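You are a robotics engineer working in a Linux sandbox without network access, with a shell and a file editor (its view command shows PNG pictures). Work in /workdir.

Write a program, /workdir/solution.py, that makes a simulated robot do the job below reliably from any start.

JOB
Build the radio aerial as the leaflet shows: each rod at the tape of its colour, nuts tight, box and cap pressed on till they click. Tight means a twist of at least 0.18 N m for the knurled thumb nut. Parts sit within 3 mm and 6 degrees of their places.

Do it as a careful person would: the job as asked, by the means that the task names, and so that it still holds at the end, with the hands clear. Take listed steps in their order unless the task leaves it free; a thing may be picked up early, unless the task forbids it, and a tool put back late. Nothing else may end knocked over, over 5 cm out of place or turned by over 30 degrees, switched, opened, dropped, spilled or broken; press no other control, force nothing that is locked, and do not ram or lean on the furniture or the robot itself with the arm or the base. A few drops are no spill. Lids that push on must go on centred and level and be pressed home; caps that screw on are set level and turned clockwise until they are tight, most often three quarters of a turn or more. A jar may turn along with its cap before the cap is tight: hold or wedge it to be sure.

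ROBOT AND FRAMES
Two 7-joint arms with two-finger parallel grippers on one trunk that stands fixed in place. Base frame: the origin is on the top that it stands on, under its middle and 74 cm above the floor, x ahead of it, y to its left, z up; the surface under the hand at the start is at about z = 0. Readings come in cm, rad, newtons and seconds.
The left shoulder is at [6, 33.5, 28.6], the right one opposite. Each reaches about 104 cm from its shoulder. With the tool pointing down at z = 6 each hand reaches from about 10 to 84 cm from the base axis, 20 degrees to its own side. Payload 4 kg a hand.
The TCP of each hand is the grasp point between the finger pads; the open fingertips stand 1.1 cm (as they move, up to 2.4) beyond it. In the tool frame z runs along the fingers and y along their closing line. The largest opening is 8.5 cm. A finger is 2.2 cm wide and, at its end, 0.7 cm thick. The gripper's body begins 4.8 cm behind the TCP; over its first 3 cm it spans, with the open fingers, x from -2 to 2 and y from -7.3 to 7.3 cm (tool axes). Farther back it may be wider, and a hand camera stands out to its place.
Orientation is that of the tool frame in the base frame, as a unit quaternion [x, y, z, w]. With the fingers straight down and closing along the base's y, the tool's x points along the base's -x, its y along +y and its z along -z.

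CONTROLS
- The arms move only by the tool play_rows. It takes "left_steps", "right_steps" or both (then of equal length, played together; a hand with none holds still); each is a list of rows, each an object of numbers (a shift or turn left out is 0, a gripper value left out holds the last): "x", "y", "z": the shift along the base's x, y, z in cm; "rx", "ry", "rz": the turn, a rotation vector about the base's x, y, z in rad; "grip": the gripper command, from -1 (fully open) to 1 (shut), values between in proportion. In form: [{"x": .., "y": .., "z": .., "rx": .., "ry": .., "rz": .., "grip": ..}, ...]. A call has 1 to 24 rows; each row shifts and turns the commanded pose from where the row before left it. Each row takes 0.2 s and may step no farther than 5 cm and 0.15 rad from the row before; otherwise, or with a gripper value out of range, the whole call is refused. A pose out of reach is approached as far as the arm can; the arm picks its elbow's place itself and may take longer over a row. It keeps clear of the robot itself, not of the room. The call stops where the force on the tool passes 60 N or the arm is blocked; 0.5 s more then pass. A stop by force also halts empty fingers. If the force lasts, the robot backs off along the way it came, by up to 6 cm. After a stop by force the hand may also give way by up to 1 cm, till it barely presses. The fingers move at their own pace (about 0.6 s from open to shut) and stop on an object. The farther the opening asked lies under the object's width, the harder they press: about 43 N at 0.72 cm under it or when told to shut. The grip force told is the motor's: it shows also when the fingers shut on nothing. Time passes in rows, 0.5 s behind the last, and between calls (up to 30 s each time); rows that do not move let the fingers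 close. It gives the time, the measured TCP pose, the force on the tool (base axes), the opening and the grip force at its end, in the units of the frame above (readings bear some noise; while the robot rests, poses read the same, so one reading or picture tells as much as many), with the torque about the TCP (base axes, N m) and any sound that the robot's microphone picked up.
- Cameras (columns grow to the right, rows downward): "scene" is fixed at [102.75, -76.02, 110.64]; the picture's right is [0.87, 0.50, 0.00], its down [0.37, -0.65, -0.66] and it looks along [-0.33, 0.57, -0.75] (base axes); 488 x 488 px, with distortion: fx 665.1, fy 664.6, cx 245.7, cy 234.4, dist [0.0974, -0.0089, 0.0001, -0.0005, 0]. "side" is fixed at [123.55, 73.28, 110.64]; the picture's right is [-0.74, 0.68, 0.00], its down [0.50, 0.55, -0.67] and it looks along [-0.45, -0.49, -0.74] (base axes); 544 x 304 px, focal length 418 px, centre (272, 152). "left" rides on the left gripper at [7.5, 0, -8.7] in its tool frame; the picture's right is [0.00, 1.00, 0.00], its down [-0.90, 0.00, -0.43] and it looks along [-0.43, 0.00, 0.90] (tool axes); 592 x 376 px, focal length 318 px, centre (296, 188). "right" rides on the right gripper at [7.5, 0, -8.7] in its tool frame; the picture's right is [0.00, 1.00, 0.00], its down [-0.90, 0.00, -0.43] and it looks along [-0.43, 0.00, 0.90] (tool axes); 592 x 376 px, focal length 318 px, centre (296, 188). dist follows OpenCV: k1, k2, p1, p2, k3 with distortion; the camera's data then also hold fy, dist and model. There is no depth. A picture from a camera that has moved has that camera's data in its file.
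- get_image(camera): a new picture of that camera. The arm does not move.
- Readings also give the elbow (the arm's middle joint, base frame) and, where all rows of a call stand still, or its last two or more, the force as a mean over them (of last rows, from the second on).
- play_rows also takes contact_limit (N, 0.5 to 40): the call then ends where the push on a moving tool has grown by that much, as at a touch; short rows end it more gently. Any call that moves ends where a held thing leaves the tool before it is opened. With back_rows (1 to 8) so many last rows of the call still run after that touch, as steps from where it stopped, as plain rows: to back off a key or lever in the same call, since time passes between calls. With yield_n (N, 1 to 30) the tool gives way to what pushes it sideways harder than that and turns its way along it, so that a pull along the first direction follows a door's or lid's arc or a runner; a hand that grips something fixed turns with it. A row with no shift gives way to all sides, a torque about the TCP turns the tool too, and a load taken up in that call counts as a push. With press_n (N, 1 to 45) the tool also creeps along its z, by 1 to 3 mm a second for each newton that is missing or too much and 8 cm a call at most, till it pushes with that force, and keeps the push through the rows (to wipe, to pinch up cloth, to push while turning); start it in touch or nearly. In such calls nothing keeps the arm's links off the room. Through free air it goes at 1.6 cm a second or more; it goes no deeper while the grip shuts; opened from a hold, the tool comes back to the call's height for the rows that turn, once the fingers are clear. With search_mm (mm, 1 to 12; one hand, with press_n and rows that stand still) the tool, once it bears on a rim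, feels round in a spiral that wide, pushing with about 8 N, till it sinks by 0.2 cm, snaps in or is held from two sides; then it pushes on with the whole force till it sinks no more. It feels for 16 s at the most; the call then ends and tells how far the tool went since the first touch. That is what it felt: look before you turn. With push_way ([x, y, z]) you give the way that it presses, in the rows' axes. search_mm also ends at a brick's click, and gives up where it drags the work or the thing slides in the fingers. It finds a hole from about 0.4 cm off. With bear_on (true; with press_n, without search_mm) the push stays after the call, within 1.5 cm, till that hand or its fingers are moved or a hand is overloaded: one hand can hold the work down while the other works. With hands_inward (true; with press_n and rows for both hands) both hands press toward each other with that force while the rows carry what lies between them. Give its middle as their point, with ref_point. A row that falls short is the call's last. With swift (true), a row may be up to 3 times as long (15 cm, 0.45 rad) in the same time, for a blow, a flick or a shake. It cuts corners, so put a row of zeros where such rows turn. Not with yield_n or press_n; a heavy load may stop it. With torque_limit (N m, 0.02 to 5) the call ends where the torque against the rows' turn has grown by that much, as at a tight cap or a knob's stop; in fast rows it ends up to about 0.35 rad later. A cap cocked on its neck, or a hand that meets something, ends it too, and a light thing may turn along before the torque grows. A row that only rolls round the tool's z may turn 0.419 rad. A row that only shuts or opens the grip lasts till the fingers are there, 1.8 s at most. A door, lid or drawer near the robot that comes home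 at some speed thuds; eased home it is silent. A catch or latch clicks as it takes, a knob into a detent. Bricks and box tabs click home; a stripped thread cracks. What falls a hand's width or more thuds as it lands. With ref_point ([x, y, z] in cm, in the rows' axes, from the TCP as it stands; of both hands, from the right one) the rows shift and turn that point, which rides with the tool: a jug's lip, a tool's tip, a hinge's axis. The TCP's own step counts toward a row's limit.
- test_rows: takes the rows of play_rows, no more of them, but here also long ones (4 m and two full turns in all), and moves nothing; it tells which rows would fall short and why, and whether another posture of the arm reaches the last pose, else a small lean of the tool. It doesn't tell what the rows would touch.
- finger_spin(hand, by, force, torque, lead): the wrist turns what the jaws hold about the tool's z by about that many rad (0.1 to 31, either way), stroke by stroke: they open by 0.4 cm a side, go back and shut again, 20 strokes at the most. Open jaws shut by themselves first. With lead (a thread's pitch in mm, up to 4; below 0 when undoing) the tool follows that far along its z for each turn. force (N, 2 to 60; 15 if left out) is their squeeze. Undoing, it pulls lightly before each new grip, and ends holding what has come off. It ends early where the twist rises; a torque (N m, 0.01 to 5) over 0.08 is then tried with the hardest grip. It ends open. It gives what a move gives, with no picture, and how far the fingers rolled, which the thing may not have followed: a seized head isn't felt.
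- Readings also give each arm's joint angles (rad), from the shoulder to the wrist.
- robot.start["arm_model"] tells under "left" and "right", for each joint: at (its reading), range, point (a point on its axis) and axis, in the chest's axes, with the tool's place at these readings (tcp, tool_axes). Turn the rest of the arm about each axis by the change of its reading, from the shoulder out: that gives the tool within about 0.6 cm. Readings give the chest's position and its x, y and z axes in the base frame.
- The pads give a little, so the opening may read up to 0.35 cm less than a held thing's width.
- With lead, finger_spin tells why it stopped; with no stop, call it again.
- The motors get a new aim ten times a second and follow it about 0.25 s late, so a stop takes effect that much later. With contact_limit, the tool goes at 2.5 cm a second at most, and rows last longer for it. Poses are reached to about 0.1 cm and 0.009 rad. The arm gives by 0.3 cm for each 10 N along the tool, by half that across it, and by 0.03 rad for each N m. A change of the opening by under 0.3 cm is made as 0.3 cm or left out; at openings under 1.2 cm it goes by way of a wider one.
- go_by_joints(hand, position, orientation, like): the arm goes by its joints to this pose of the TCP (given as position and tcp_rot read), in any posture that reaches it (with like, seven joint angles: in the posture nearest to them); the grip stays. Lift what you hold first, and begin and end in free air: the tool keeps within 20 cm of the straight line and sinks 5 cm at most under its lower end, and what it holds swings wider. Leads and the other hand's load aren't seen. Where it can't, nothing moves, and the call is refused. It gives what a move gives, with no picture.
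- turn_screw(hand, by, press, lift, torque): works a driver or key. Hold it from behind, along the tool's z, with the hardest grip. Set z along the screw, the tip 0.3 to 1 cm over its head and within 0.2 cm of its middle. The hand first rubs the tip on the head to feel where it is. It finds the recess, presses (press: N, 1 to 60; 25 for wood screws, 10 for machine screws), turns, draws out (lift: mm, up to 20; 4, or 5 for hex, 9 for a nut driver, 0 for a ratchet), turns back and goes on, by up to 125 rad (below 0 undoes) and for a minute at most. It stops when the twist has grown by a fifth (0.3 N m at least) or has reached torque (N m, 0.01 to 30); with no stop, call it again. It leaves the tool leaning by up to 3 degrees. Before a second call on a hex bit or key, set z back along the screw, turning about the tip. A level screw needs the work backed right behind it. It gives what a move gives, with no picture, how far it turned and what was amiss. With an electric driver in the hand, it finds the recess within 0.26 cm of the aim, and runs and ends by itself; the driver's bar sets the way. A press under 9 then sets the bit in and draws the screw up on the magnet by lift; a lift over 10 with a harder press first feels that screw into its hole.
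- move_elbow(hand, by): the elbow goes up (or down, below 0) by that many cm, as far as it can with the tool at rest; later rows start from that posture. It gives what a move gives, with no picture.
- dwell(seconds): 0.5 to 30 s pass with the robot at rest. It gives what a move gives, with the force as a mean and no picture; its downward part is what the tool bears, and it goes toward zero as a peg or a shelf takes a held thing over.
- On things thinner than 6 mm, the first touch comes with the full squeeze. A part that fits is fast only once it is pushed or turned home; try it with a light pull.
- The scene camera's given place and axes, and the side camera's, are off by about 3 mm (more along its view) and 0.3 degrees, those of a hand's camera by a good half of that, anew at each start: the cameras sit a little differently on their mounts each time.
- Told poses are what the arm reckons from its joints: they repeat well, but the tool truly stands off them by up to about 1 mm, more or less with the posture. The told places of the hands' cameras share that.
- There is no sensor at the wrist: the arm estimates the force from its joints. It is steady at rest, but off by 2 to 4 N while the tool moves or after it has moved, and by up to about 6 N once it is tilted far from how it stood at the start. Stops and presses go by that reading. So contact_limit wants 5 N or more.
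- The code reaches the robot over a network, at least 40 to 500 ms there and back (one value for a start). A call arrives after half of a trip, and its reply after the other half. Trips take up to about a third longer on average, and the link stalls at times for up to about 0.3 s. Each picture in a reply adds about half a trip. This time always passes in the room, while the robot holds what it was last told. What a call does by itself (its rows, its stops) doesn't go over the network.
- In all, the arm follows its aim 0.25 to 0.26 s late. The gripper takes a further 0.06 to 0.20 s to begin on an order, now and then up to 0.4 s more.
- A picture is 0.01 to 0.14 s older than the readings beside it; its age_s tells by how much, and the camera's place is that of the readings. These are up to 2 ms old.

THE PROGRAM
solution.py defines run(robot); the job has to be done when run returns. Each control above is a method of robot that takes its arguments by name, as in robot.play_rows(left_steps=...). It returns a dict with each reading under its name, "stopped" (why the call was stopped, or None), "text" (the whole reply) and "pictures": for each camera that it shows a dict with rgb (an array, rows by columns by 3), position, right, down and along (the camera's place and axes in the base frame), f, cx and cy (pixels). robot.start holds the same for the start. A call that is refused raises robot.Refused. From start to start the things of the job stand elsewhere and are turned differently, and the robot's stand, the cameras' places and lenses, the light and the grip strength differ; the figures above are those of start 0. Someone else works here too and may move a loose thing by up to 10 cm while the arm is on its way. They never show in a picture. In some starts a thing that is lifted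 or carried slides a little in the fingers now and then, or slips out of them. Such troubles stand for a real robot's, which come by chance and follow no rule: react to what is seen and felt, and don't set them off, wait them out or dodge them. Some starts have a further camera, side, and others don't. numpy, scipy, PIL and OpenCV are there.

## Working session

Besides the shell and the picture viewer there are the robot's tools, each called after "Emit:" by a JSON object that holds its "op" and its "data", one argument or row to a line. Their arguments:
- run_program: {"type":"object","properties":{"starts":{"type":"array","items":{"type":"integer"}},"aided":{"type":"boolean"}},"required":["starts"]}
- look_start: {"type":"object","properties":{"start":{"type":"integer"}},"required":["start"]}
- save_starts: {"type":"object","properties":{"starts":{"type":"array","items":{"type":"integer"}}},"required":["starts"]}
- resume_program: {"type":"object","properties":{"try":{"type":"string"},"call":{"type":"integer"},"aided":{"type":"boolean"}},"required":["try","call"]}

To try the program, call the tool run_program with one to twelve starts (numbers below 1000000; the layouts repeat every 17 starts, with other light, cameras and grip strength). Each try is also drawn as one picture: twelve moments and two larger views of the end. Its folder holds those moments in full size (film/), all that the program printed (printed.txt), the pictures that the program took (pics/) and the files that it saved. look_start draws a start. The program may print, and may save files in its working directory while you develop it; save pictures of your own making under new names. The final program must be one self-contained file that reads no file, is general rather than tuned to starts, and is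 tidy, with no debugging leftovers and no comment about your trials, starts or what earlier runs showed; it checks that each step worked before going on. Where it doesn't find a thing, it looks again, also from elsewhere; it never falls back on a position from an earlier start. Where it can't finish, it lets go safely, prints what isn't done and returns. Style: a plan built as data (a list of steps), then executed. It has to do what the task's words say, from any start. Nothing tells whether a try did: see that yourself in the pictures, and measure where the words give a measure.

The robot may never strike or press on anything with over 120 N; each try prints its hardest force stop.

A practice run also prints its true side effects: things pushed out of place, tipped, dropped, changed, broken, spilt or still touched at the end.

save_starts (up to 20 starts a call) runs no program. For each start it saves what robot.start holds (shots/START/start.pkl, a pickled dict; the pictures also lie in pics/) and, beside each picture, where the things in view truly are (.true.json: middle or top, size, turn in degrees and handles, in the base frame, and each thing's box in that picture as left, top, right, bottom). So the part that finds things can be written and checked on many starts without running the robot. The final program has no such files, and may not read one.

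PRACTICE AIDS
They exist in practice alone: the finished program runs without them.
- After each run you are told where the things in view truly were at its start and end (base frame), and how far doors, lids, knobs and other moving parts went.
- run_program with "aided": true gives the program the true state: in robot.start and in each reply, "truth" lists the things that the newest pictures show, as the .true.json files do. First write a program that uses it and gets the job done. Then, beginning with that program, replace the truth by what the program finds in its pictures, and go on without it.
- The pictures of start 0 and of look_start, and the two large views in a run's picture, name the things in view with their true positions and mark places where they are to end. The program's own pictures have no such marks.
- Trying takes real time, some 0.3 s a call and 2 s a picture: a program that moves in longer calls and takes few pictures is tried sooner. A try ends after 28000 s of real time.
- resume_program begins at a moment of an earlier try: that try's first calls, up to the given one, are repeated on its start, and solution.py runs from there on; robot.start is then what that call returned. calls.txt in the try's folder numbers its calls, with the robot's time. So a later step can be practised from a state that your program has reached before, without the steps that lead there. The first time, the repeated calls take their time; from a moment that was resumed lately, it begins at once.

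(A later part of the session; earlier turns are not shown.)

```bash
cd /workdir && ./L 30 63 | cut -c1-190; for s in 65 69 70 73; do n=$(grep "did not close\|no hand can" runs/029_start$s/log.txt | head -1 | awk '{print $1}'); echo == $s; ./L 29 $s $((n-9)) $((n+16)) | cut -c1-190; done; ./L 29 68 200 215 c
```

```text
 466    0.0 calibration [array([-0.16, -0.21, -0.  ]), array([-0.02, -0.11, -0.22])]
 466    0.0 ==== STEP weather cap cpu 2
 471 1415.0   refit cap [ 56.17 -32.48   1.17] yaw 179 tilt 90  (err [ 0.07  0.12 -0.03] true yaw 179.0 tilt 90) share 0.74
 472 1415.0 pick right to [ 51.04 -18.26   1.86] cap [ 56.17 -32.48   1.17] yaw 179 tilt 90  (err [ 0.07  0.12 -0.03] true yaw 179.0 tilt 90) lean 30/60 open 4.0 width 2.4
 475 1420.9   refit cap [ 56.15 -32.54   1.16] yaw 179 tilt 90  (err [ 0.05  0.06 -0.04] true yaw 179.0 tilt 90) share 0.56
 475 1420.9 TROUBLE the cap lies otherwise than it seemed @ pick < g < advance
 475 1420.9  > recover
 480 1429.4   refit cap [ 56.13 -32.39   1.16] yaw 179 tilt 90  (err [ 0.03  0.21 -0.04] true yaw 179.0 tilt 90) share 0.74
 480 1429.4   ~ moved cap [ 56.13 -32.39   1.16] yaw 179 tilt 90  (err [ 0.03  0.21 -0.04] true yaw 179.0 tilt 90)
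 481 1429.4 pick right to [ 51.04 -18.26   1.86] cap [ 56.13 -32.39   1.16] yaw 179 tilt 90  (err [ 0.03  0.21 -0.04] true yaw 179.0 tilt 90) lean 45/45 open 4.0 width 2.4
 484 1435.6   refit cap [ 56.15 -32.35   1.17] yaw 179 tilt 90  (err [ 0.05  0.25 -0.03] true yaw 179.0 tilt 90) share 0.87
 488 1442.6  > put_down
 490 1447.1   grasp moved [0.01 0.   0.  ] [ 0.   -0.01  0.  ] cap [ 50.98 -18.31   4.69] yaw -150 tilt 0  (err [ 0.08  0.09 -0.11] true yaw -161.0 tilt 0)
 498 1456.8   refit cap [ 51.01 -18.23   1.82] yaw -151 tilt 0  (err [ 0.01  0.17 -0.08] true yaw -161.0 tilt 0) share 0.87
 499 1456.8 pick right final cap [ 51.01 -18.23   1.82] yaw -151 tilt 0  (err [ 0.01  0.17 -0.08] true yaw -161.0 tilt 0) lean 0/0 open 4.0 width 2.4
 502 1460.0   refit cap [ 51.04 -18.22   1.81] yaw -151 tilt 0  (err [ 0.04  0.18 -0.09] true yaw -161.0 tilt 0) share 0.89
 506 1467.0  > thread_on
 509 1473.8   grasp moved [-0.01 -0.    0.  ] [ 0.   -0.13  0.  ] cap [52.99 11.63 11.03] yaw -150 tilt 0  (err [-0.01  0.13  0.03] true yaw -164.0 tilt 0)
 509 1473.8   track True boom [53.06 12.99  0.  ] yaw 90.05 true [53.0, 12.9, 5.3] 90.0 0
 520 1490.7  > snap
 520 1490.7  > withdraw
 520 1490.7  > recover
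 521 1494.9 END cpu 11
== 65
 102  196.5 TROUBLE the saddle slipped out of the fingers @ check_hold < follow < travel
 102  196.5  > recover
 103  197.5  > view_of
 107  200.7   ~ moved yellow [57.97 43.37  2.57] yaw -90 tilt 30  (err [-0.03 -0.03 -0.03] true yaw 90.0 tilt 15)
 107  200.7   + new saddle [49.78 39.6   2.19] yaw 82 tilt 90  (err [-0.02 -0.1  -0.01] true yaw -162.0 tilt 90)
 110  204.0   refit saddle [49.77 39.62  2.2 ] yaw -35 tilt 90  (err [-0.03 -0.08 -0.  ] true yaw -162.0 tilt 90) share 0.85
 110  204.0 TROUBLE no hand can take the saddle @ advance < do < g
 110  204.0  > recover
 113  211.1   refit saddle [49.76 39.64  2.2 ] yaw -73 tilt 90  (err [-0.04 -0.06 -0.  ] true yaw -162.0 tilt 90) share 0.78
 113  211.1  > push
 123  233.3   refit saddle [46.5  36.48  2.2 ] yaw -103 tilt 90  (err [ 0.   -0.12  0.  ] true yaw -176.0 tilt 90) share 0.76
 123  233.3   ~ moved saddle [46.5  36.48  2.2 ] yaw -103 tilt 90  (err [ 0.   -0.12  0.  ] true yaw -176.0 tilt 90)
 124  233.3 pick left to [48.01 19.    2.21] saddle [46.5  36.48  2.2 ] yaw -103 tilt 90  (err [ 0.   -0.12  0.  ] true yaw -176.0 tilt 90) lean 0/0 open 5.2 width 3.6
== 69
  48  115.9   refit nut [ 18.55 -20.42   1.59] yaw 5 tilt 0  (err [-0.15 -0.02 -0.01] true yaw 160.0 tilt 0) share 0.76
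  48  115.9   refit saddle [ 21.25 -15.82   1.62] yaw 16 tilt 17  (err [-0.15 -0.02  0.02] true yaw 16.0 tilt 17) share 0.85
  48  115.9   ~ moved nut [ 18.55 -20.42   1.59] yaw 5 tilt 0  (err [-0.15 -0.02 -0.01] true yaw 160.0 tilt 0)
  48  115.9   ~ moved nut [ 33.62 -27.66   1.6 ] yaw 0 tilt 0  (err [-0.08 -0.06 -0.  ] true yaw -15.0 tilt 0)
  49  115.9 pick right final saddle [ 21.25 -15.82   1.62] yaw 16 tilt 17  (err [-0.15 -0.02  0.02] true yaw 16.0 tilt 17) lean 17/0 open 5.2 width 3.6
  52  127.0   refit saddle [ 21.23 -15.76   1.61] yaw 16 tilt 18  (err [-0.17  0.04  0.01] true yaw 16.0 tilt 17) share 0.82
  56  135.4 TROUBLE the fingers did not close on the saddle as they should @ pick < g < advance
  56  135.4  > recover
  61  142.5   refit saddle None 
  61  142.5   - gone saddle [ 21.23 -15.76   1.61] yaw 16 tilt 18  (err [-2.27 -8.96  0.51] true yaw -11.0 tilt 0)
  61  142.5   + new saddle [23.26 -6.79  1.08] yaw -12 tilt 0  (err [-0.24  0.01 -0.02] true yaw -11.0 tilt 0)
  61  142.5 TROUBLE the saddle is not where it was @ inspect < advance < do
  61  142.5  > recover
  64  149.4   refit nut [ 44.72 -26.82   1.59] yaw -1 tilt 0  (err [-0.08  0.08 -0.01] true yaw -4.0 tilt 0) share 0.77
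  64  149.4   refit nut [ 33.62 -27.66   1.59] yaw 1 tilt 0  (err [-0.08 -0.06 -0.01] true yaw -15.0 tilt 0) share 0.78
  64  149.4   refit saddle [ 39.68 -29.43   1.97] yaw 29 tilt 0  (err [-0.12  0.07 -0.03] true yaw 28.0 tilt 0) share 0.79
  64  149.4   ~ moved nut [ 44.72 -26.82   1.59] yaw -1 tilt 0  (err [-0.08  0.08 -0.01] true yaw -4.0 tilt 0)
  65  149.4 pick right final saddle [ 39.68 -29.43   1.97] yaw 29 tilt 0  (err [-0.12  0.07 -0.03] true yaw 28.0 tilt 0) lean 0/0 open 4.2 width 2.6
  68  157.4   refit saddle [ 39.61 -29.5    1.98] yaw 28 tilt 0  (err [-0.19 -0.   -0.02] true yaw 28.0 tilt 0) share 0.69
  72  166.0  > thread_on
== 70
 107  219.3   refit saddle [61.9  16.47  2.2 ] yaw 8 tilt 90  (err [-0.    0.07  0.  ] true yaw -30.0 tilt 90) share 0.79
 108  219.3 pick left to [47.89 17.17  2.22] saddle [61.9  16.47  2.2 ] yaw 8 tilt 90  (err [-0.    0.07  0.  ] true yaw -30.0 tilt 90) lean 0/0 open 5.2 width 3.6
 111  227.2   refit saddle [61.88 16.45  2.2 ] yaw 172 tilt 90  (err [-0.02  0.05 -0.  ] true yaw -30.0 tilt 90) share 0.79
 115  234.5 TROUBLE the fingers did not close on the saddle as they should @ pick < g < advance
 115  234.5  > recover
 120  239.6   refit saddle None 
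 120  239.6   - gone saddle [61.88 16.45  2.2 ] yaw 172 tilt 90  (err [ 3.88  5.35 -2.6 ] true yaw 90.0 tilt 0)
 120  239.6   + new saddle [66.92  9.49  2.2 ] yaw -23 tilt 90  (err [-0.08  0.09 -0.  ] true yaw -23.0 tilt 90)
 120  239.6 TROUBLE the saddle is not where it was @ inspect < advance < do
 120  239.6  > recover
 123  247.9   refit saddle [66.91  9.45  2.2 ] yaw -57 tilt 90  (err [-0.09  0.05  0.  ] true yaw -23.0 tilt 90) share 0.74
 124  247.9 pick left to [47.89 17.17  2.22] saddle [66.91  9.45  2.2 ] yaw -57 tilt 90  (err [-0.09  0.05  0.  ] true yaw -23.0 tilt 90) lean 0/0 open 5.2 width 3.6
 127  256.8   refit saddle [66.91  9.48  2.21] yaw -11 tilt 90  (err [-0.09  0.08  0.01] true yaw -23.0 tilt 90) share 0.80
 131  264.6  > put_down
== 73
 307  827.3   refit nut [ 29.89 -29.76   0.76] yaw -1 tilt 6  (err [-0.11 -0.06  0.06] true yaw 69.0 tilt 0) share 0.86
 308  827.3 pick right final nut [ 29.89 -29.76   0.76] yaw -1 tilt 6  (err [-0.11 -0.06  0.06] true yaw 69.0 tilt 0) lean 17/15 open 4.3 width 2.7
 311  832.0   refit nut [ 29.92 -29.78   0.7 ] yaw -11 tilt 0  (err [-0.08 -0.08 -0.  ] true yaw 69.0 tilt 0) share 0.73
 315  839.3 TROUBLE the fingers did not close on the nut as they should @ pick < g < advance
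 315  839.3  > recover
 320  844.8   refit nut None 
 320  844.8   - gone nut [ 29.92 -29.78   0.7 ] yaw -1 tilt 0  (err [ 2.12 -6.68 -0.  ] true yaw 52.0 tilt 0)
 320  844.8   + new nut [ 27.73 -23.23   0.7 ] yaw 9 tilt 0  (err [-0.07 -0.13 -0.  ] true yaw 52.0 tilt 0)
 320  844.8 TROUBLE the nut is not where it was @ inspect < advance < do
 320  844.8  > recover
 324  852.0   refit nut [ 62.1  -25.68   1.59] yaw 2 tilt 0  (err [-0.1  -0.08 -0.01] true yaw 173.0 tilt 0) share 0.80
 325  852.0 pick right final nut [ 62.1  -25.68   1.59] yaw 2 tilt 0  (err [-0.1  -0.08 -0.01] true yaw 173.0 tilt 0) lean 0/0 open 4.3 width 2.7
 328  856.8   refit nut [ 62.09 -25.69   1.59] yaw 4 tilt 0  (err [-0.11 -0.09 -0.01] true yaw 173.0 tilt 0) share 0.69
 200  368.2   track True boom [58.    8.02  0.  ] yaw 89.86 true [58.0, 8.0, 5.3] 90.0 0
 200  368.2   seated local [17.03 -0.02  5.67] blue [58.05 25.05  5.68] yaw 89 tilt 0  (err [ 0.05  0.15 -0.12] true yaw 90.0 tilt 0)
 200  368.2 ==== STEP thumb nut on the red rod cpu 62
 202  373.0    . play_r l 14  p [ 56.92 -17.36  10.5 ] F [0.8, 0.4, 0.9] w 2.44 g 0.1 q7 1.485  
 203  374.3    . play_r l 1  p [ 56.9  -17.36  10.47] F [0.8, 0.4, 0.8] w 6.05 g 0.1 q7 1.485  
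 204  374.3   refit nut [ 57.67 -24.31   1.7 ] yaw -4 tilt 10  (err [ 0.07 -0.01  0.1 ] true yaw 46.0 tilt 0) share 0.82
 204  374.3   refit nut [ 52.24 -25.18   1.66] yaw -3 tilt 6  (err [0.04 0.02 0.06] true yaw -89.0 tilt 0) share 0.79
 205  374.3 pick left final nut [ 52.24 -25.18   1.66] yaw -3 tilt 6  (err [0.04 0.02 0.06] true yaw -89.0 tilt 0) lean 6/0 open 4.3 width 2.7
 206  378.6    . play_r l 1  p [ 56.91 -17.36  10.47] F [0.8, 0.2, 0.9] w 4.36 g 0.0 q7 1.485  
 207  380.4    . play_r l 5  p [ 51.64 -24.71   9.25] F [0.0, 0.9, -0.3] w 4.36 g 0.2 q7 1.194  
 208  380.4   refit nut [ 52.21 -25.14   1.59] yaw -13 tilt 0  (err [ 0.01  0.06 -0.01] true yaw -89.0 tilt 0) share 0.73
 209  382.5    . play_r l 2  p [ 51.95 -24.92   8.9 ] F [-0.5, 0.0, 0.2] w 4.36 g 0.1 q7 1.241  
 210  385.3    . play_r l 12 {'contact_limit': 6.0} p [ 52.03 -24.89   6.24] F [-0.7, -0.5, -0.5] w 4.36 g 0.1 q7 1.248  
 210  385.3 TROUBLE the fingers met something on their way to the nut @ pick < g < advance
 210  385.3  > recover
 211  387.2    . play_r l 6  p [ 50.11 -22.36  11.24] F [0.6, -0.8, -0.3] w 4.36 g 0.0 q7 1.293  
 213  390.7    . play_r l 12  p [ 50.68 -23.41  12.23] F [0.0, 1.4, 0.7] w 4.36 g 0.1 q7 0.122  
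 214  391.8    . play_r l 1  p [ 50.7  -23.41  12.27] F [0.1, 1.4, 0.7] w 6.05 g 0.0 q7 0.124  
 215  391.8   refit nut [ 52.16 -25.09   1.67] yaw 1 tilt 7  (err [-0.04  0.11  0.07] true yaw -89.0 tilt 0) share 0.85
 215  391.8   refit box [ 52.95 -31.42   3.39] yaw 90 tilt 0  (err [-0.05  0.08 -0.01] true yaw 90.0 tilt 0) share 0.65
```

```bash
cd /workdir && cat stress_solution.py && cp stress_solution.py solution.py
```

```text
import os,sys
os.environ["OMP_NUM_THREADS"]=os.environ["OPENBLAS_NUM_THREADS"]="1"
sys.path.insert(0,"/workdir")
import devlog, stress
def run(robot):
    stress.setup(dict(saddle=0.35,rod=0.5,nut=0.5,box=0.6,cap=0.6)); devlog.run(robot)
```

Emit:
{"op": "run_program", "data": {
  "starts": [74,75,76,77,78,80],
  "aided": true
}}

```text
start 74: the program ran to its end; ended at 643 s after 403 calls; force stops 0; side effects: none; picture: runs/031_start74/film.png
truly, at the start (base frame, cm): rod saddle middle [42.7, 4.0, 2.0], turned 94.0 degrees; red-tipped rod middle [48.0, 43.0, 2.6], turned 90.0 degrees; rod saddle middle [58.1, 9.5, 2.0], turned -136.0 degrees; yellow-tipped rod middle [48.0, 33.4, 2.6], turned 90.0 degrees; rod saddle middle [43.5, -8.6, 2.0], turned 146.0 degrees; green-tipped rod middle [48.0, 47.8, 2.6], turned 90.0 degrees; rod saddle middle [41.1, 9.0, 2.0], turned 167.0 degrees; blue-tipped rod middle [48.0, 38.2, 2.6], turned 90.0 degrees; knurled thumb nut middle [56.7, -23.4, 1.6], turned -172.0 degrees; knurled thumb nut middle [51.5, -25.5, 1.6], turned 90.0 degrees; knurled thumb nut middle [45.0, -19.2, 1.6], turned -102.0 degrees; knurled thumb nut middle [31.0, -21.9, 0.9], turned 63.0 degrees; feed box middle [42.9, -28.7, 2.7], turned 111.0 degrees; weather cap middle [49.1, -32.3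, 1.9], turned -61.0 degrees; aerial boom middle [48.0, 8.0, 5.3], turned 90.0 degrees; aerial board middle [48.0, 8.0, 2.1], turned 90.0 degrees
truly, at the end (base frame, cm): rod saddle middle [48.0, 1.0, 4.8], turned 90.0 degrees; red-tipped rod middle [48.0, -8.9, 5.8], turned 91.0 degrees; rod saddle middle [48.1, 25.0, 4.8], turned -91.0 degrees; yellow-tipped rod middle [48.0, 1.0, 5.8], turned 90.0 degrees; rod saddle middle [48.0, -8.9, 4.8], turned 90.0 degrees; green-tipped rod middle [48.1, 13.1, 5.8], turned 90.0 degrees; rod saddle middle [48.0, 13.1, 4.8], turned 90.0 degrees; blue-tipped rod middle [48.1, 25.0, 5.8], turned 90.0 degrees; knurled thumb nut middle [48.0, 1.0, 7.6], turned -171.0 degrees; knurled thumb nut middle [48.0, -9.0, 7.6], turned 83.0 degrees; knurled thumb nut middle [48.0, 25.0, 7.6], turned -104.0 degrees; knurled thumb nut middle [48.0, 13.0, 7.6], turned 55.0 degrees; feed box middle [48.0, 7.0, 6.2], turned 90.0 degrees; weather cap middle [48.0, 7.0, 8.3], turned -64.0 degrees
The aerial is built.

start 75: the program ran to its end; ended at 977 s after 211 calls; force stops 0; side effects: none; picture: runs/031_start75/film.png
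truly, at the start (base frame, cm): rod saddle middle [49.2, -31.5, 2.0], turned 130.0 degrees; red-tipped rod middle [78.5, 17.7, 2.6], turned 45.0 degrees; rod saddle middle [40.4, -12.4, 2.0], turned 3.0 degrees; yellow-tipped rod middle [71.7, 10.9, 2.6], turned 45.0 degrees; rod saddle middle [54.9, -22.0, 2.0], turned -54.0 degrees; green-tipped rod middle [81.9, 21.1, 2.6], turned 45.0 degrees; rod saddle middle [9.1, -7.5, 1.1], turned -123.0 degrees; blue-tipped rod middle [75.1, 14.3, 2.6], turned 45.0 degrees; knurled thumb nut middle [39.8, -38.1, 1.6], turned 13.0 degrees; knurled thumb nut middle [41.2, -26.3, 1.6], turned 68.0 degrees; knurled thumb nut middle [34.2, -23.8, 1.6], turned 152.0 degrees; knurled thumb nut middle [34.9, -16.8, 1.6], turned -45.0 degrees; feed box middle [29.7, -33.8, 2.7], turned 167.0 degrees; weather cap middle [33.6, -41.6, 1.9], turned -98.0 degrees; aerial leaflet middle [30.8, 14.1, 13.3], turned 35.0 degrees; aerial boom middle [53.7, -7.1, 5.3], turned 45.0 degrees
truly, at the end (base frame, cm): rod saddle middle [41.7, -19.0, 4.8], turned 45.0 degrees; red-tipped rod middle [78.5, 17.7, 2.6], turned 45.0 degrees; rod saddle middle [40.8, -14.9, 2.0], turned 19.0 degrees; yellow-tipped rod middle [71.7, 10.9, 2.6], turned 45.0 degrees; rod saddle middle [48.8, -11.9, 4.8], turned 45.0 degrees; green-tipped rod middle [81.9, 21.1, 2.6], turned 45.0 degrees; rod saddle middle [57.3, -3.6, 4.8], turned -135.0 degrees; blue-tipped rod middle [75.1, 14.3, 2.6], turned 45.0 degrees; knurled thumb nut middle [39.8, -38.1, 1.6], turned 13.0 degrees; knurled thumb nut middle [41.2, -26.3, 1.6], turned 68.0 degrees; knurled thumb nut middle [34.2, -23.8, 1.6], turned 152.0 degrees; knurled thumb nut middle [44.6, -2.2, 1.6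], turned -46.0 degrees; feed box middle [29.7, -33.8, 2.7], turned 167.0 degrees; weather cap middle [33.6, -41.6, 1.9], turned -98.0 degrees; jar of marmalade middle [52.3, 60.8, 17.0], turned -55.0 degrees; jar of rosella jam middle [45.3, 67.9, 17.0], turned -55.0 degrees
GAVE UP saddle at the blue tape no hand can take the saddle
Not done (no hand can take the saddle): saddle at the blue tape, red rod, yellow rod, green rod, blue rod, thumb nut on the red rod, thumb nut on the yellow rod, thumb nut on the green rod, thumb nut on the blue rod, feed box, weather cap.

start 76: the program ran to its end; ended at 164 s after 52 calls; force stops 0; side effects: none; picture: runs/031_start76/film.png
truly, at the start (base frame, cm): rod saddle middle [53.4, -0.7, 2.0], turned 95.0 degrees; red-tipped rod middle [58.0, 53.0, 2.6], turned 90.0 degrees; rod saddle middle [73.5, -8.8, 2.0], turned -49.0 degrees; yellow-tipped rod middle [58.0, 43.4, 2.6], turned 90.0 degrees; rod saddle middle [64.3, 1.0, 2.0], turned -77.0 degrees; green-tipped rod middle [58.0, 57.8, 2.6], turned 90.0 degrees; rod saddle middle [51.3, 4.6, 2.0], turned -160.0 degrees; blue-tipped rod middle [58.0, 48.2, 2.6], turned 90.0 degrees; knurled thumb nut middle [69.8, -16.6, 1.6], turned -62.0 degrees; knurled thumb nut middle [61.5, -15.5, 1.6], turned 90.0 degrees; knurled thumb nut middle [54.5, -15.5, 1.6], turned 90.0 degrees; knurled thumb nut middle [44.7, -16.4, 1.6], turned 121.0 degrees; feed box middle [52.5, -24.3, 2.7], turned 2.0 degrees; weather cap middle [65.2, -21.2, 1.9], turned 111.0 degrees; aerial leaflet middle [28.7, 21.5, 13.3], turned 95.0 degrees; aerial boom middle [58.0, 18.0, 5.3], turned 90.0 degrees
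truly, at the end (base frame, cm): rod saddle middle [53.4, -0.7, 2.0], turned 95.0 degrees; red-tipped rod middle [58.0, 53.0, 2.6], turned 90.0 degrees; rod saddle middle [73.5, -8.8, 2.0], turned -49.0 degrees; yellow-tipped rod middle [58.0, 43.4, 2.6], turned 90.0 degrees; rod saddle middle [64.3, 1.0, 2.0], turned -77.0 degrees; green-tipped rod middle [58.0, 57.8, 2.6], turned 90.0 degrees; rod saddle middle [51.3, 4.6, 2.0], turned -160.0 degrees; blue-tipped rod middle [58.0, 48.2, 2.6], turned 90.0 degrees; knurled thumb nut middle [69.8, -16.6, 1.6], turned -62.0 degrees; knurled thumb nut middle [61.5, -15.5, 1.6], turned 90.0 degrees; knurled thumb nut middle [54.5, -15.5, 1.6], turned 90.0 degrees; knurled thumb nut middle [44.7, -16.4, 1.6], turned 121.0 degrees; feed box middle [52.5, -24.3, 2.7], turned 2.0 degrees; weather cap middle [65.2, -21.2, 1.9], turned 111.0 degrees; jar of marmalade middle [9.0, 65.0, 17.0], turned -10.0 degrees; aerial leaflet middle [28.7, 21.5, 13.3], turned 95.0 degrees
Not done (the tapes' colours are not clear): the whole job.

start 77: the program ran to its end; ended at 901 s after 481 calls; force stops 0; side effects: none; picture: runs/031_start77/film.png
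truly, at the start (base frame, cm): rod saddle middle [71.8, -11.2, 2.0], turned 144.0 degrees; red-tipped rod middle [58.0, 53.0, 2.6], turned 90.0 degrees; rod saddle middle [73.5, -18.0, 2.0], turned 159.0 degrees; yellow-tipped rod middle [58.0, 43.4, 2.6], turned 90.0 degrees; rod saddle middle [74.7, 15.7, 1.8], turned 18.0 degrees; green-tipped rod middle [58.0, 57.8, 2.6], turned 90.0 degrees; rod saddle middle [49.4, 10.1, 2.0], turned -152.0 degrees; blue-tipped rod middle [58.0, 48.2, 2.6], turned 90.0 degrees; knurled thumb nut middle [68.6, -4.3, 1.6], turned -22.0 degrees; knurled thumb nut middle [58.0, -15.9, 1.6], turned 44.0 degrees; knurled thumb nut middle [56.5, -7.7, 1.6], turned 158.0 degrees; knurled thumb nut middle [47.4, -5.4, 1.6], turned 134.0 degrees; feed box middle [53.7, -21.6, 2.7], turned -138.0 degrees; weather cap middle [59.8, -20.4, 1.9], turned -175.0 degrees; aerial leaflet middle [27.9, 25.0, 13.3], turned 82.0 degrees; aerial boom middle [58.0, 18.0, 5.3], turned 90.0 degrees
truly, at the end (base frame, cm): rod saddle middle [58.1, 10.9, 4.8], turned 90.0 degrees; red-tipped rod middle [58.1, 0.9, 5.8], turned 90.0 degrees; rod saddle middle [58.1, 1.0, 4.8], turned 89.0 degrees; yellow-tipped rod middle [58.1, 10.9, 5.8], turned 90.0 degrees; rod saddle middle [58.1, 22.8, 4.8], turned 90.0 degrees; green-tipped rod middle [58.1, 22.8, 5.8], turned 90.0 degrees; rod saddle middle [58.0, 34.9, 4.8], turned -90.0 degrees; blue-tipped rod middle [58.1, 35.0, 5.8], turned 90.0 degrees; knurled thumb nut middle [58.1, 22.9, 7.6], turned -17.0 degrees; knurled thumb nut middle [58.1, 0.9, 7.6], turned 42.0 degrees; knurled thumb nut middle [58.1, 34.9, 7.6], turned 171.0 degrees; knurled thumb nut middle [58.1, 10.9, 7.6], turned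 124.0 degrees; feed box middle [58.1, 16.9, 6.2], turned 90.0 degrees; weather cap middle [58.1, 16.9, 8.3], turned -165.0 degrees; aerial leaflet middle [27.9, 25.0, 13.3], turned 82.0 degrees; jar of marmalade middle [9.0, 65.0, 17.0], turned -10.0 degrees
The aerial is built.

start 78: the program ran to its end; ended at 862 s after 539 calls; force stops 0; side effects: none; picture: runs/031_start78/film.png
truly, at the start (base frame, cm): rod saddle middle [53.4, -15.0, 2.0], turned -89.0 degrees; red-tipped rod middle [58.0, 43.0, 2.6], turned 90.0 degrees; rod saddle middle [76.4, -16.1, 1.3], turned 157.0 degrees; yellow-tipped rod middle [58.0, 33.4, 2.6], turned 90.0 degrees; rod saddle middle [52.9, 5.4, 2.0], turned -90.0 degrees; green-tipped rod middle [58.0, 47.8, 2.6], turned 90.0 degrees; rod saddle middle [50.5, 11.3, 2.0], turned 132.0 degrees; blue-tipped rod middle [58.0, 38.2, 2.6], turned 90.0 degrees; knurled thumb nut middle [75.0, -27.3, 0.9], turned 96.0 degrees; knurled thumb nut middle [63.6, -23.1, 1.6], turned 176.0 degrees; knurled thumb nut middle [59.0, -24.3, 1.6], turned -107.0 degrees; knurled thumb nut middle [44.6, -21.8, 1.6], turned 90.0 degrees; feed box middle [50.3, -34.4, 2.7], turned 12.0 degrees; weather cap middle [61.3, -34.2, 1.9], turned 55.0 degrees; aerial leaflet middle [28.7, 16.7, 13.3], turned 91.0 degrees; aerial boom middle [58.0, 8.0, 5.3], turned 90.0 degrees
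truly, at the end (base frame, cm): rod saddle middle [58.0, 13.1, 4.8], turned -89.0 degrees; red-tipped rod middle [58.1, -8.8, 5.8], turned 90.0 degrees; rod saddle middle [58.0, 1.1, 4.8], turned 90.0 degrees; yellow-tipped rod middle [58.0, 1.1, 5.8], turned -90.0 degrees; rod saddle middle [58.0, -8.8, 4.8], turned -90.0 degrees; green-tipped rod middle [58.1, 13.1, 5.8], turned 91.0 degrees; rod saddle middle [58.0, 25.1, 4.8], turned 91.0 degrees; blue-tipped rod middle [58.0, 25.1, 5.8], turned 91.0 degrees; knurled thumb nut middle [58.1, 13.1, 7.6], turned 104.0 degrees; knurled thumb nut middle [58.1, 1.1, 7.6], turned 177.0 degrees; knurled thumb nut middle [58.1, -8.9, 7.6], turned -107.0 degrees; knurled thumb nut middle [58.0, 25.1, 7.6], turned 93.0 degrees; feed box middle [58.1, 7.1, 6.2], turned 90.0 degrees; weather cap middle [58.1, 7.1, 8.3], turned 68.0 degrees; jar of marmalade middle [9.0, 55.0, 17.0], turned -10.0 degrees
The aerial is built.

start 80: the program ran to its end; ended at 168 s after 52 calls; force stops 0; side effects: none; picture: runs/031_start80/film.png
truly, at the start (base frame, cm): rod saddle middle [68.8, 0.0, 2.0], turned 50.0 degrees; red-tipped rod middle [53.0, 48.0, 2.6], turned 90.0 degrees; rod saddle middle [50.9, -18.6, 2.0], turned 64.0 degrees; yellow-tipped rod middle [53.0, 38.4, 2.6], turned 90.0 degrees; rod saddle middle [58.2, -2.2, 2.0], turned 161.0 degrees; green-tipped rod middle [53.0, 52.8, 2.6], turned 90.0 degrees; rod saddle middle [22.0, -9.8, 1.1], turned -92.0 degrees; blue-tipped rod middle [53.0, 43.2, 2.6], turned 90.0 degrees; knurled thumb nut middle [68.1, -21.6, 1.6], turned -14.0 degrees; knurled thumb nut middle [55.9, -22.0, 1.6], turned -86.0 degrees; knurled thumb nut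 middle [51.5, -13.4, 1.6], turned -123.0 degrees; knurled thumb nut middle [43.6, -11.6, 1.6], turned 178.0 degrees; feed box middle [45.5, -30.8, 2.5], turned -160.0 degrees; weather cap middle [56.1, -32.6, 1.2], turned 179.0 degrees; aerial boom middle [53.0, 13.0, 5.3], turned 90.0 degrees; aerial leaflet middle [23.7, 23.1, 13.3], turned 89.0 degrees
truly, at the end (base frame, cm): rod saddle middle [68.8, 0.0, 2.0], turned 50.0 degrees; red-tipped rod middle [53.0, 48.0, 2.6], turned 90.0 degrees; rod saddle middle [50.9, -18.6, 2.0], turned 64.0 degrees; yellow-tipped rod middle [53.0, 38.4, 2.6], turned 90.0 degrees; rod saddle middle [58.2, -2.2, 2.0], turned 161.0 degrees; green-tipped rod middle [53.0, 52.8, 2.6], turned 90.0 degrees; rod saddle middle [22.0, -9.8, 1.1], turned -92.0 degrees; blue-tipped rod middle [53.0, 43.2, 2.6], turned 90.0 degrees; knurled thumb nut middle [68.1, -21.6, 1.6], turned -14.0 degrees; knurled thumb nut middle [55.9, -22.0, 1.6], turned -86.0 degrees; knurled thumb nut middle [51.5, -13.4, 1.6], turned -123.0 degrees; knurled thumb nut middle [43.6, -11.6, 1.6], turned 178.0 degrees; feed box middle [45.5, -30.8, 2.5], turned -160.0 degrees; weather cap middle [56.1, -32.6, 1.2], turned 179.0 degrees
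Not done (the tapes' colours are not clear): the whole job.
```

```bash
cd /workdir; ls; cat runs/031_start76/log.txt | head -30; cat runs/031_start80/log.txt | head -30; ls runs/031_start76 runs/031_start76/st runs/031_start76/pics
```

```text
F
L
__pycache__
aerial.py
aerial_014.py
build.py
cal1.pkl
cal1.py
cal2.py
collect.py
crop.py
d.py
dbg1.py
dev.py
devlog.py
ds.py
dsx.py
e.py
e1.py
e2.py
e3.py
e4.py
ed.py
ev1.pkl
ev1.py
ev1s.py
ev2.py
ev3.py
exp1.py
falses.py
go.py
joint.py
m0.txt
m1.txt
mk
mock.py
mont.py
ortho.py
padcal.pkl
pics
prof.py
rp.py
runs
shots
show.py
solution.py
src
st.py
start0
stop1.py
stress.py
stress_solution.py
t1.py
t2.out
t2.py
t3.py
t4.pkl
t4.py
t5.py
t6.py
t7.py
t8.py
truth.py
u1.py
u2.py
u3.out
u3.py
u4.py
v1.py
v2.py
v3.py
v4.py
v5.py
versions
view
vt.py
w1.py
w2.py
w3.py
x1.py
   0    0.0 calibration [array([-0.04,  0.11,  0.05]), array([-0.04,  0.11,  0.12])]
   1   12.8    . play_r l 2  p [41.25 20.1  33.97] F [-0.4, 0.8, -1.2] w 8.52 g 0.1 q7 2.646  
   2   14.0    . play_r r 3  p [ 44.   -13.11  34.08] F [0.6, -0.1, -1.9] w 8.52 g 0.0 q7 2.443  
   3   17.7    . play_r l 15  p [44.16 50.64 38.05] F [0.8, -0.4, -0.2] w 8.52 g 0.0 q7 1.709  
   4   21.2    . play_r r 14  p [ 44.45 -50.62  38.01] F [0.4, 2.1, -1.2] w 8.52 g 0.0 q7 1.709  
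   6   21.2  > view_of
   8   23.6    . play_r l 5  p [59.49 50.49 34.82] F [-0.4, 1.1, 0.4] w 8.52 g 0.2 q7 1.813  
   9   23.6  > view_of
  11   27.4    . play_r l 13  p [60.74 19.21 32.49] F [0.3, 1.9, -0.7] w 8.52 g 0.0 q7 -0.227  
  12   27.4  > view_of
  14   31.4    . play_r l 14  p [62.06 -1.52 30.54] F [-0.8, 2.0, -0.2] w 8.52 g 0.1 q7 -1.995  
  15   31.4  > view_of
  17   35.4    . play_r l 14  p [ 42.57 -14.66  32.68] F [0.7, 1.4, -1.0] w 8.52 g 0.0 q7 -0.895  
  18   35.4  > view_of
  20   38.3    . play_r l 9  p [68.88  9.01 33.49] F [-1.3, -1.0, -0.3] w 8.52 g 0.1 q7 -0.372  
  21   38.3   + new red [57.86 52.91  2.53] yaw 90 tilt 17  (err [-0.14 -0.09 -0.07] true yaw 90.0 tilt 15)
  21   38.3   + new yellow [57.88 43.29  2.72] yaw 90 tilt 13  (err [-0.12 -0.11  0.12] true yaw 90.0 tilt 15)
  21   38.3   + new green [57.92 57.73  2.62] yaw 91 tilt 25  (err [-0.08 -0.07  0.02] true yaw 90.0 tilt 15)
  21   38.3   + new blue [57.89 47.97  2.55] yaw 90 tilt 3  (err [-0.11 -0.23 -0.05] true yaw 90.0 tilt 15)
  21   38.3   + new saddle [65.41 50.5   2.19] yaw 32 tilt 90  (err [14.11 45.9   0.19] true yaw -160.0 tilt 0)
  21   38.3   + new nut [ 54.31 -15.64   1.6 ] yaw -0 tilt 0  (err [-0.19 -0.14 -0.  ] true yaw 90.0 tilt 0)
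  21   38.3   + new nut [ 44.49 -16.54   1.6 ] yaw -4 tilt 0  (err [-0.21 -0.14  0.  ] true yaw 121.0 tilt 0)
  21   38.3   + new nut [ 61.37 -15.63   1.6 ] yaw -0 tilt 0  (err [-0.13 -0.13  0.  ] true yaw 90.0 tilt 0)
  21   38.3   + new saddle [51.17  4.49  1.98] yaw 21 tilt 0  (err [-0.13 -0.11 -0.02] true yaw -160.0 tilt 0)
  21   38.3   + new saddle [64.18  0.92  1.98] yaw 103 tilt 0  (err [-0.12 -0.08 -0.02] true yaw -77.0 tilt 0)
  21   38.3   + new saddle [53.26 -0.77  1.98] yaw 96 tilt 0  (err [-0.14 -0.07 -0.02] true yaw 95.0 tilt 0)
  21   38.3   + new box [ 52.36 -24.32   2.67] yaw 2 tilt 90  (err [-0.14 -0.02 -0.03] true yaw 2.0 tilt 90)
  21   38.3   + new nut [ 69.61 -16.58   1.6 ] yaw -0 tilt 0  (err [-0.19  0.02 -0.  ] true yaw -62.0 tilt 0)
  21   38.3   + new cap [ 65.01 -21.27   1.81] yaw -0 tilt 0  (err [-0.19 -0.07 -0.09] true yaw 111.0 tilt 0)
  21   38.3   + new saddle [73.32 -8.8   1.98] yaw 131 tilt 0  (err [-0.18 -0.   -0.02] true yaw -49.0 tilt 0)
   0    0.0 calibration [array([ 0.16, -0.08, -0.36]), array([ 0.05, -0.04, -0.48])]
   1   13.2    . play_r r 4  p [ 49.9  -33.53  34.03] F [-1.7, 0.3, 0.5] w 8.52 g 0.0 q7 -2.817  
   2   17.0    . play_r l 15  p [44.4  50.75 37.98] F [0.4, 1.6, 0.8] w 8.52 g 0.1 q7 1.703  
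   3   22.6    . play_r r 24  p [ 45.84 -46.27  37.16] F [-0.6, 0.3, -0.1] w 8.52 g 0.2 q7 0.618  
   4   25.1    . play_r r 9  p [ 44.43 -50.46  38.15] F [0.7, -0.1, -0.4] w 8.52 g 0.1 q7 1.815  
   6   25.1  > view_of
   8   27.5    . play_r l 4  p [55.18 46.27 34.81] F [-1.3, 0.3, 1.4] w 8.52 g 0.1 q7 1.744  
   9   27.5  > view_of
  11   31.4    . play_r l 13  p [56.28 14.98 32.56] F [-1.4, 0.2, 0.1] w 8.52 g 0.0 q7 -0.344  
  12   31.4  > view_of
  14   35.5    . play_r l 14  p [57.25 -5.7  30.44] F [0.0, 2.1, -0.3] w 8.52 g 0.0 q7 -2.072  
  15   35.5  > view_of
  17   39.6    . play_r l 14  p [ 37.75 -18.82  32.57] F [-0.4, 0.1, -0.1] w 8.52 g 0.2 q7 -1.018  
  18   39.6  > view_of
  20   43.0    . play_r l 9  p [64.29  4.85 33.43] F [0.4, 1.2, 0.4] w 8.52 g 0.1 q7 -0.478  
  21   43.0   + new red [53.01 47.86  2.54] yaw 90 tilt 17  (err [ 0.01 -0.14 -0.06] true yaw 90.0 tilt 15)
  21   43.0   + new yellow [53.02 38.24  2.74] yaw 90 tilt 9  (err [ 0.02 -0.16  0.14] true yaw 90.0 tilt 15)
  21   43.0   + new green [53.02 52.68  2.59] yaw 90 tilt 21  (err [ 0.02 -0.12 -0.01] true yaw 90.0 tilt 15)
  21   43.0   + new blue [53.01 43.    2.68] yaw 90 tilt 8  (err [ 0.01 -0.2   0.08] true yaw 90.0 tilt 15)
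  21   43.0   + new box [45.12 44.89  3.05] yaw -89 tilt 85  (err [-0.38 75.69  0.55] true yaw -160.0 tilt 76)
  21   43.0   + new saddle [60.54 45.44  2.2 ] yaw -78 tilt 90  (err [-8.26 45.44  0.2 ] true yaw 50.0 tilt 0)
  21   43.0   - gone box [45.12 44.89  3.05] yaw -89 tilt 85  (err [-0.38 75.69  0.55] true yaw -160.0 tilt 76)
  21   43.0   - gone saddle [60.54 45.44  2.2 ] yaw -78 tilt 90  (err [-8.26 45.44  0.2 ] true yaw 50.0 tilt 0)
  21   43.0   ~ moved yellow [53.05 38.16  2.74] yaw 90 tilt 57  (err [ 0.05 -0.24  0.14] true yaw 90.0 tilt 15)
  21   43.0   + new box [58.57 45.37  3.06] yaw -177 tilt 127  (err [13.07 76.17  0.56] true yaw -160.0 tilt 76)
  21   43.0   + new nut [ 43.59 -11.73   1.6 ] yaw -0 tilt 0  (err [-0.01 -0.13 -0.  ] true yaw 178.0 tilt 0)
  21   43.0   + new nut [ 51.47 -13.55   1.6 ] yaw -0 tilt 0  (err [-0.03 -0.15 -0.  ] true yaw -123.0 tilt 0)
  21   43.0   + new saddle [58.17 -2.33  1.98] yaw 159 tilt 0  (err [-0.03 -0.13 -0.02] true yaw 161.0 tilt 0)
  21   43.0   + new saddle [ 50.86 -18.73   1.98] yaw 64 tilt 0  (err [-0.04 -0.13 -0.02] true yaw 64.0 tilt 0)
  21   43.0   + new box [ 45.51 -30.98   2.49] yaw -162 tilt 75  (err [ 0.01 -0.18 -0.01] true yaw -160.0 tilt 76)
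runs/031_start76:
calls.txt
film
film.png
log.txt
pics
printed.txt
solution.py
st

runs/031_start76/pics:
000_left.json
000_left.png
000_right.json
000_right.png
000_scene.json
000_scene.png
000_side.json
000_side.png
007_scene.json
007_scene.png
008_side.json
008_side.png
011_left.json
011_left.png
015_left.json
015_left.png
018_left.json
018_left.png
022_left.json
022_left.png
025_left.json
025_left.png
029_left.json
029_left.png
033_left.json
033_left.png
036_left.json
036_left.png
040_left.json
040_left.png
043_left.json
043_left.png
047_left.json
047_left.png
051_left.json
051_left.png
054_left.json
054_left.png
057_left.json
057_left.png
061_left.json
061_left.png

runs/031_start76/st:
0005_look.pkl
0006_look.pkl
0009_look.pkl
0012_look.pkl
0015_look.pkl
0018_look.pkl
0021_look.pkl
0024_look.pkl
0027_look.pkl
0030_look.pkl
0033_look.pkl
0036_look.pkl
0039_look.pkl
0042_look.pkl
0045_look.pkl
0048_look.pkl
0051_look.pkl
start.pkl
```

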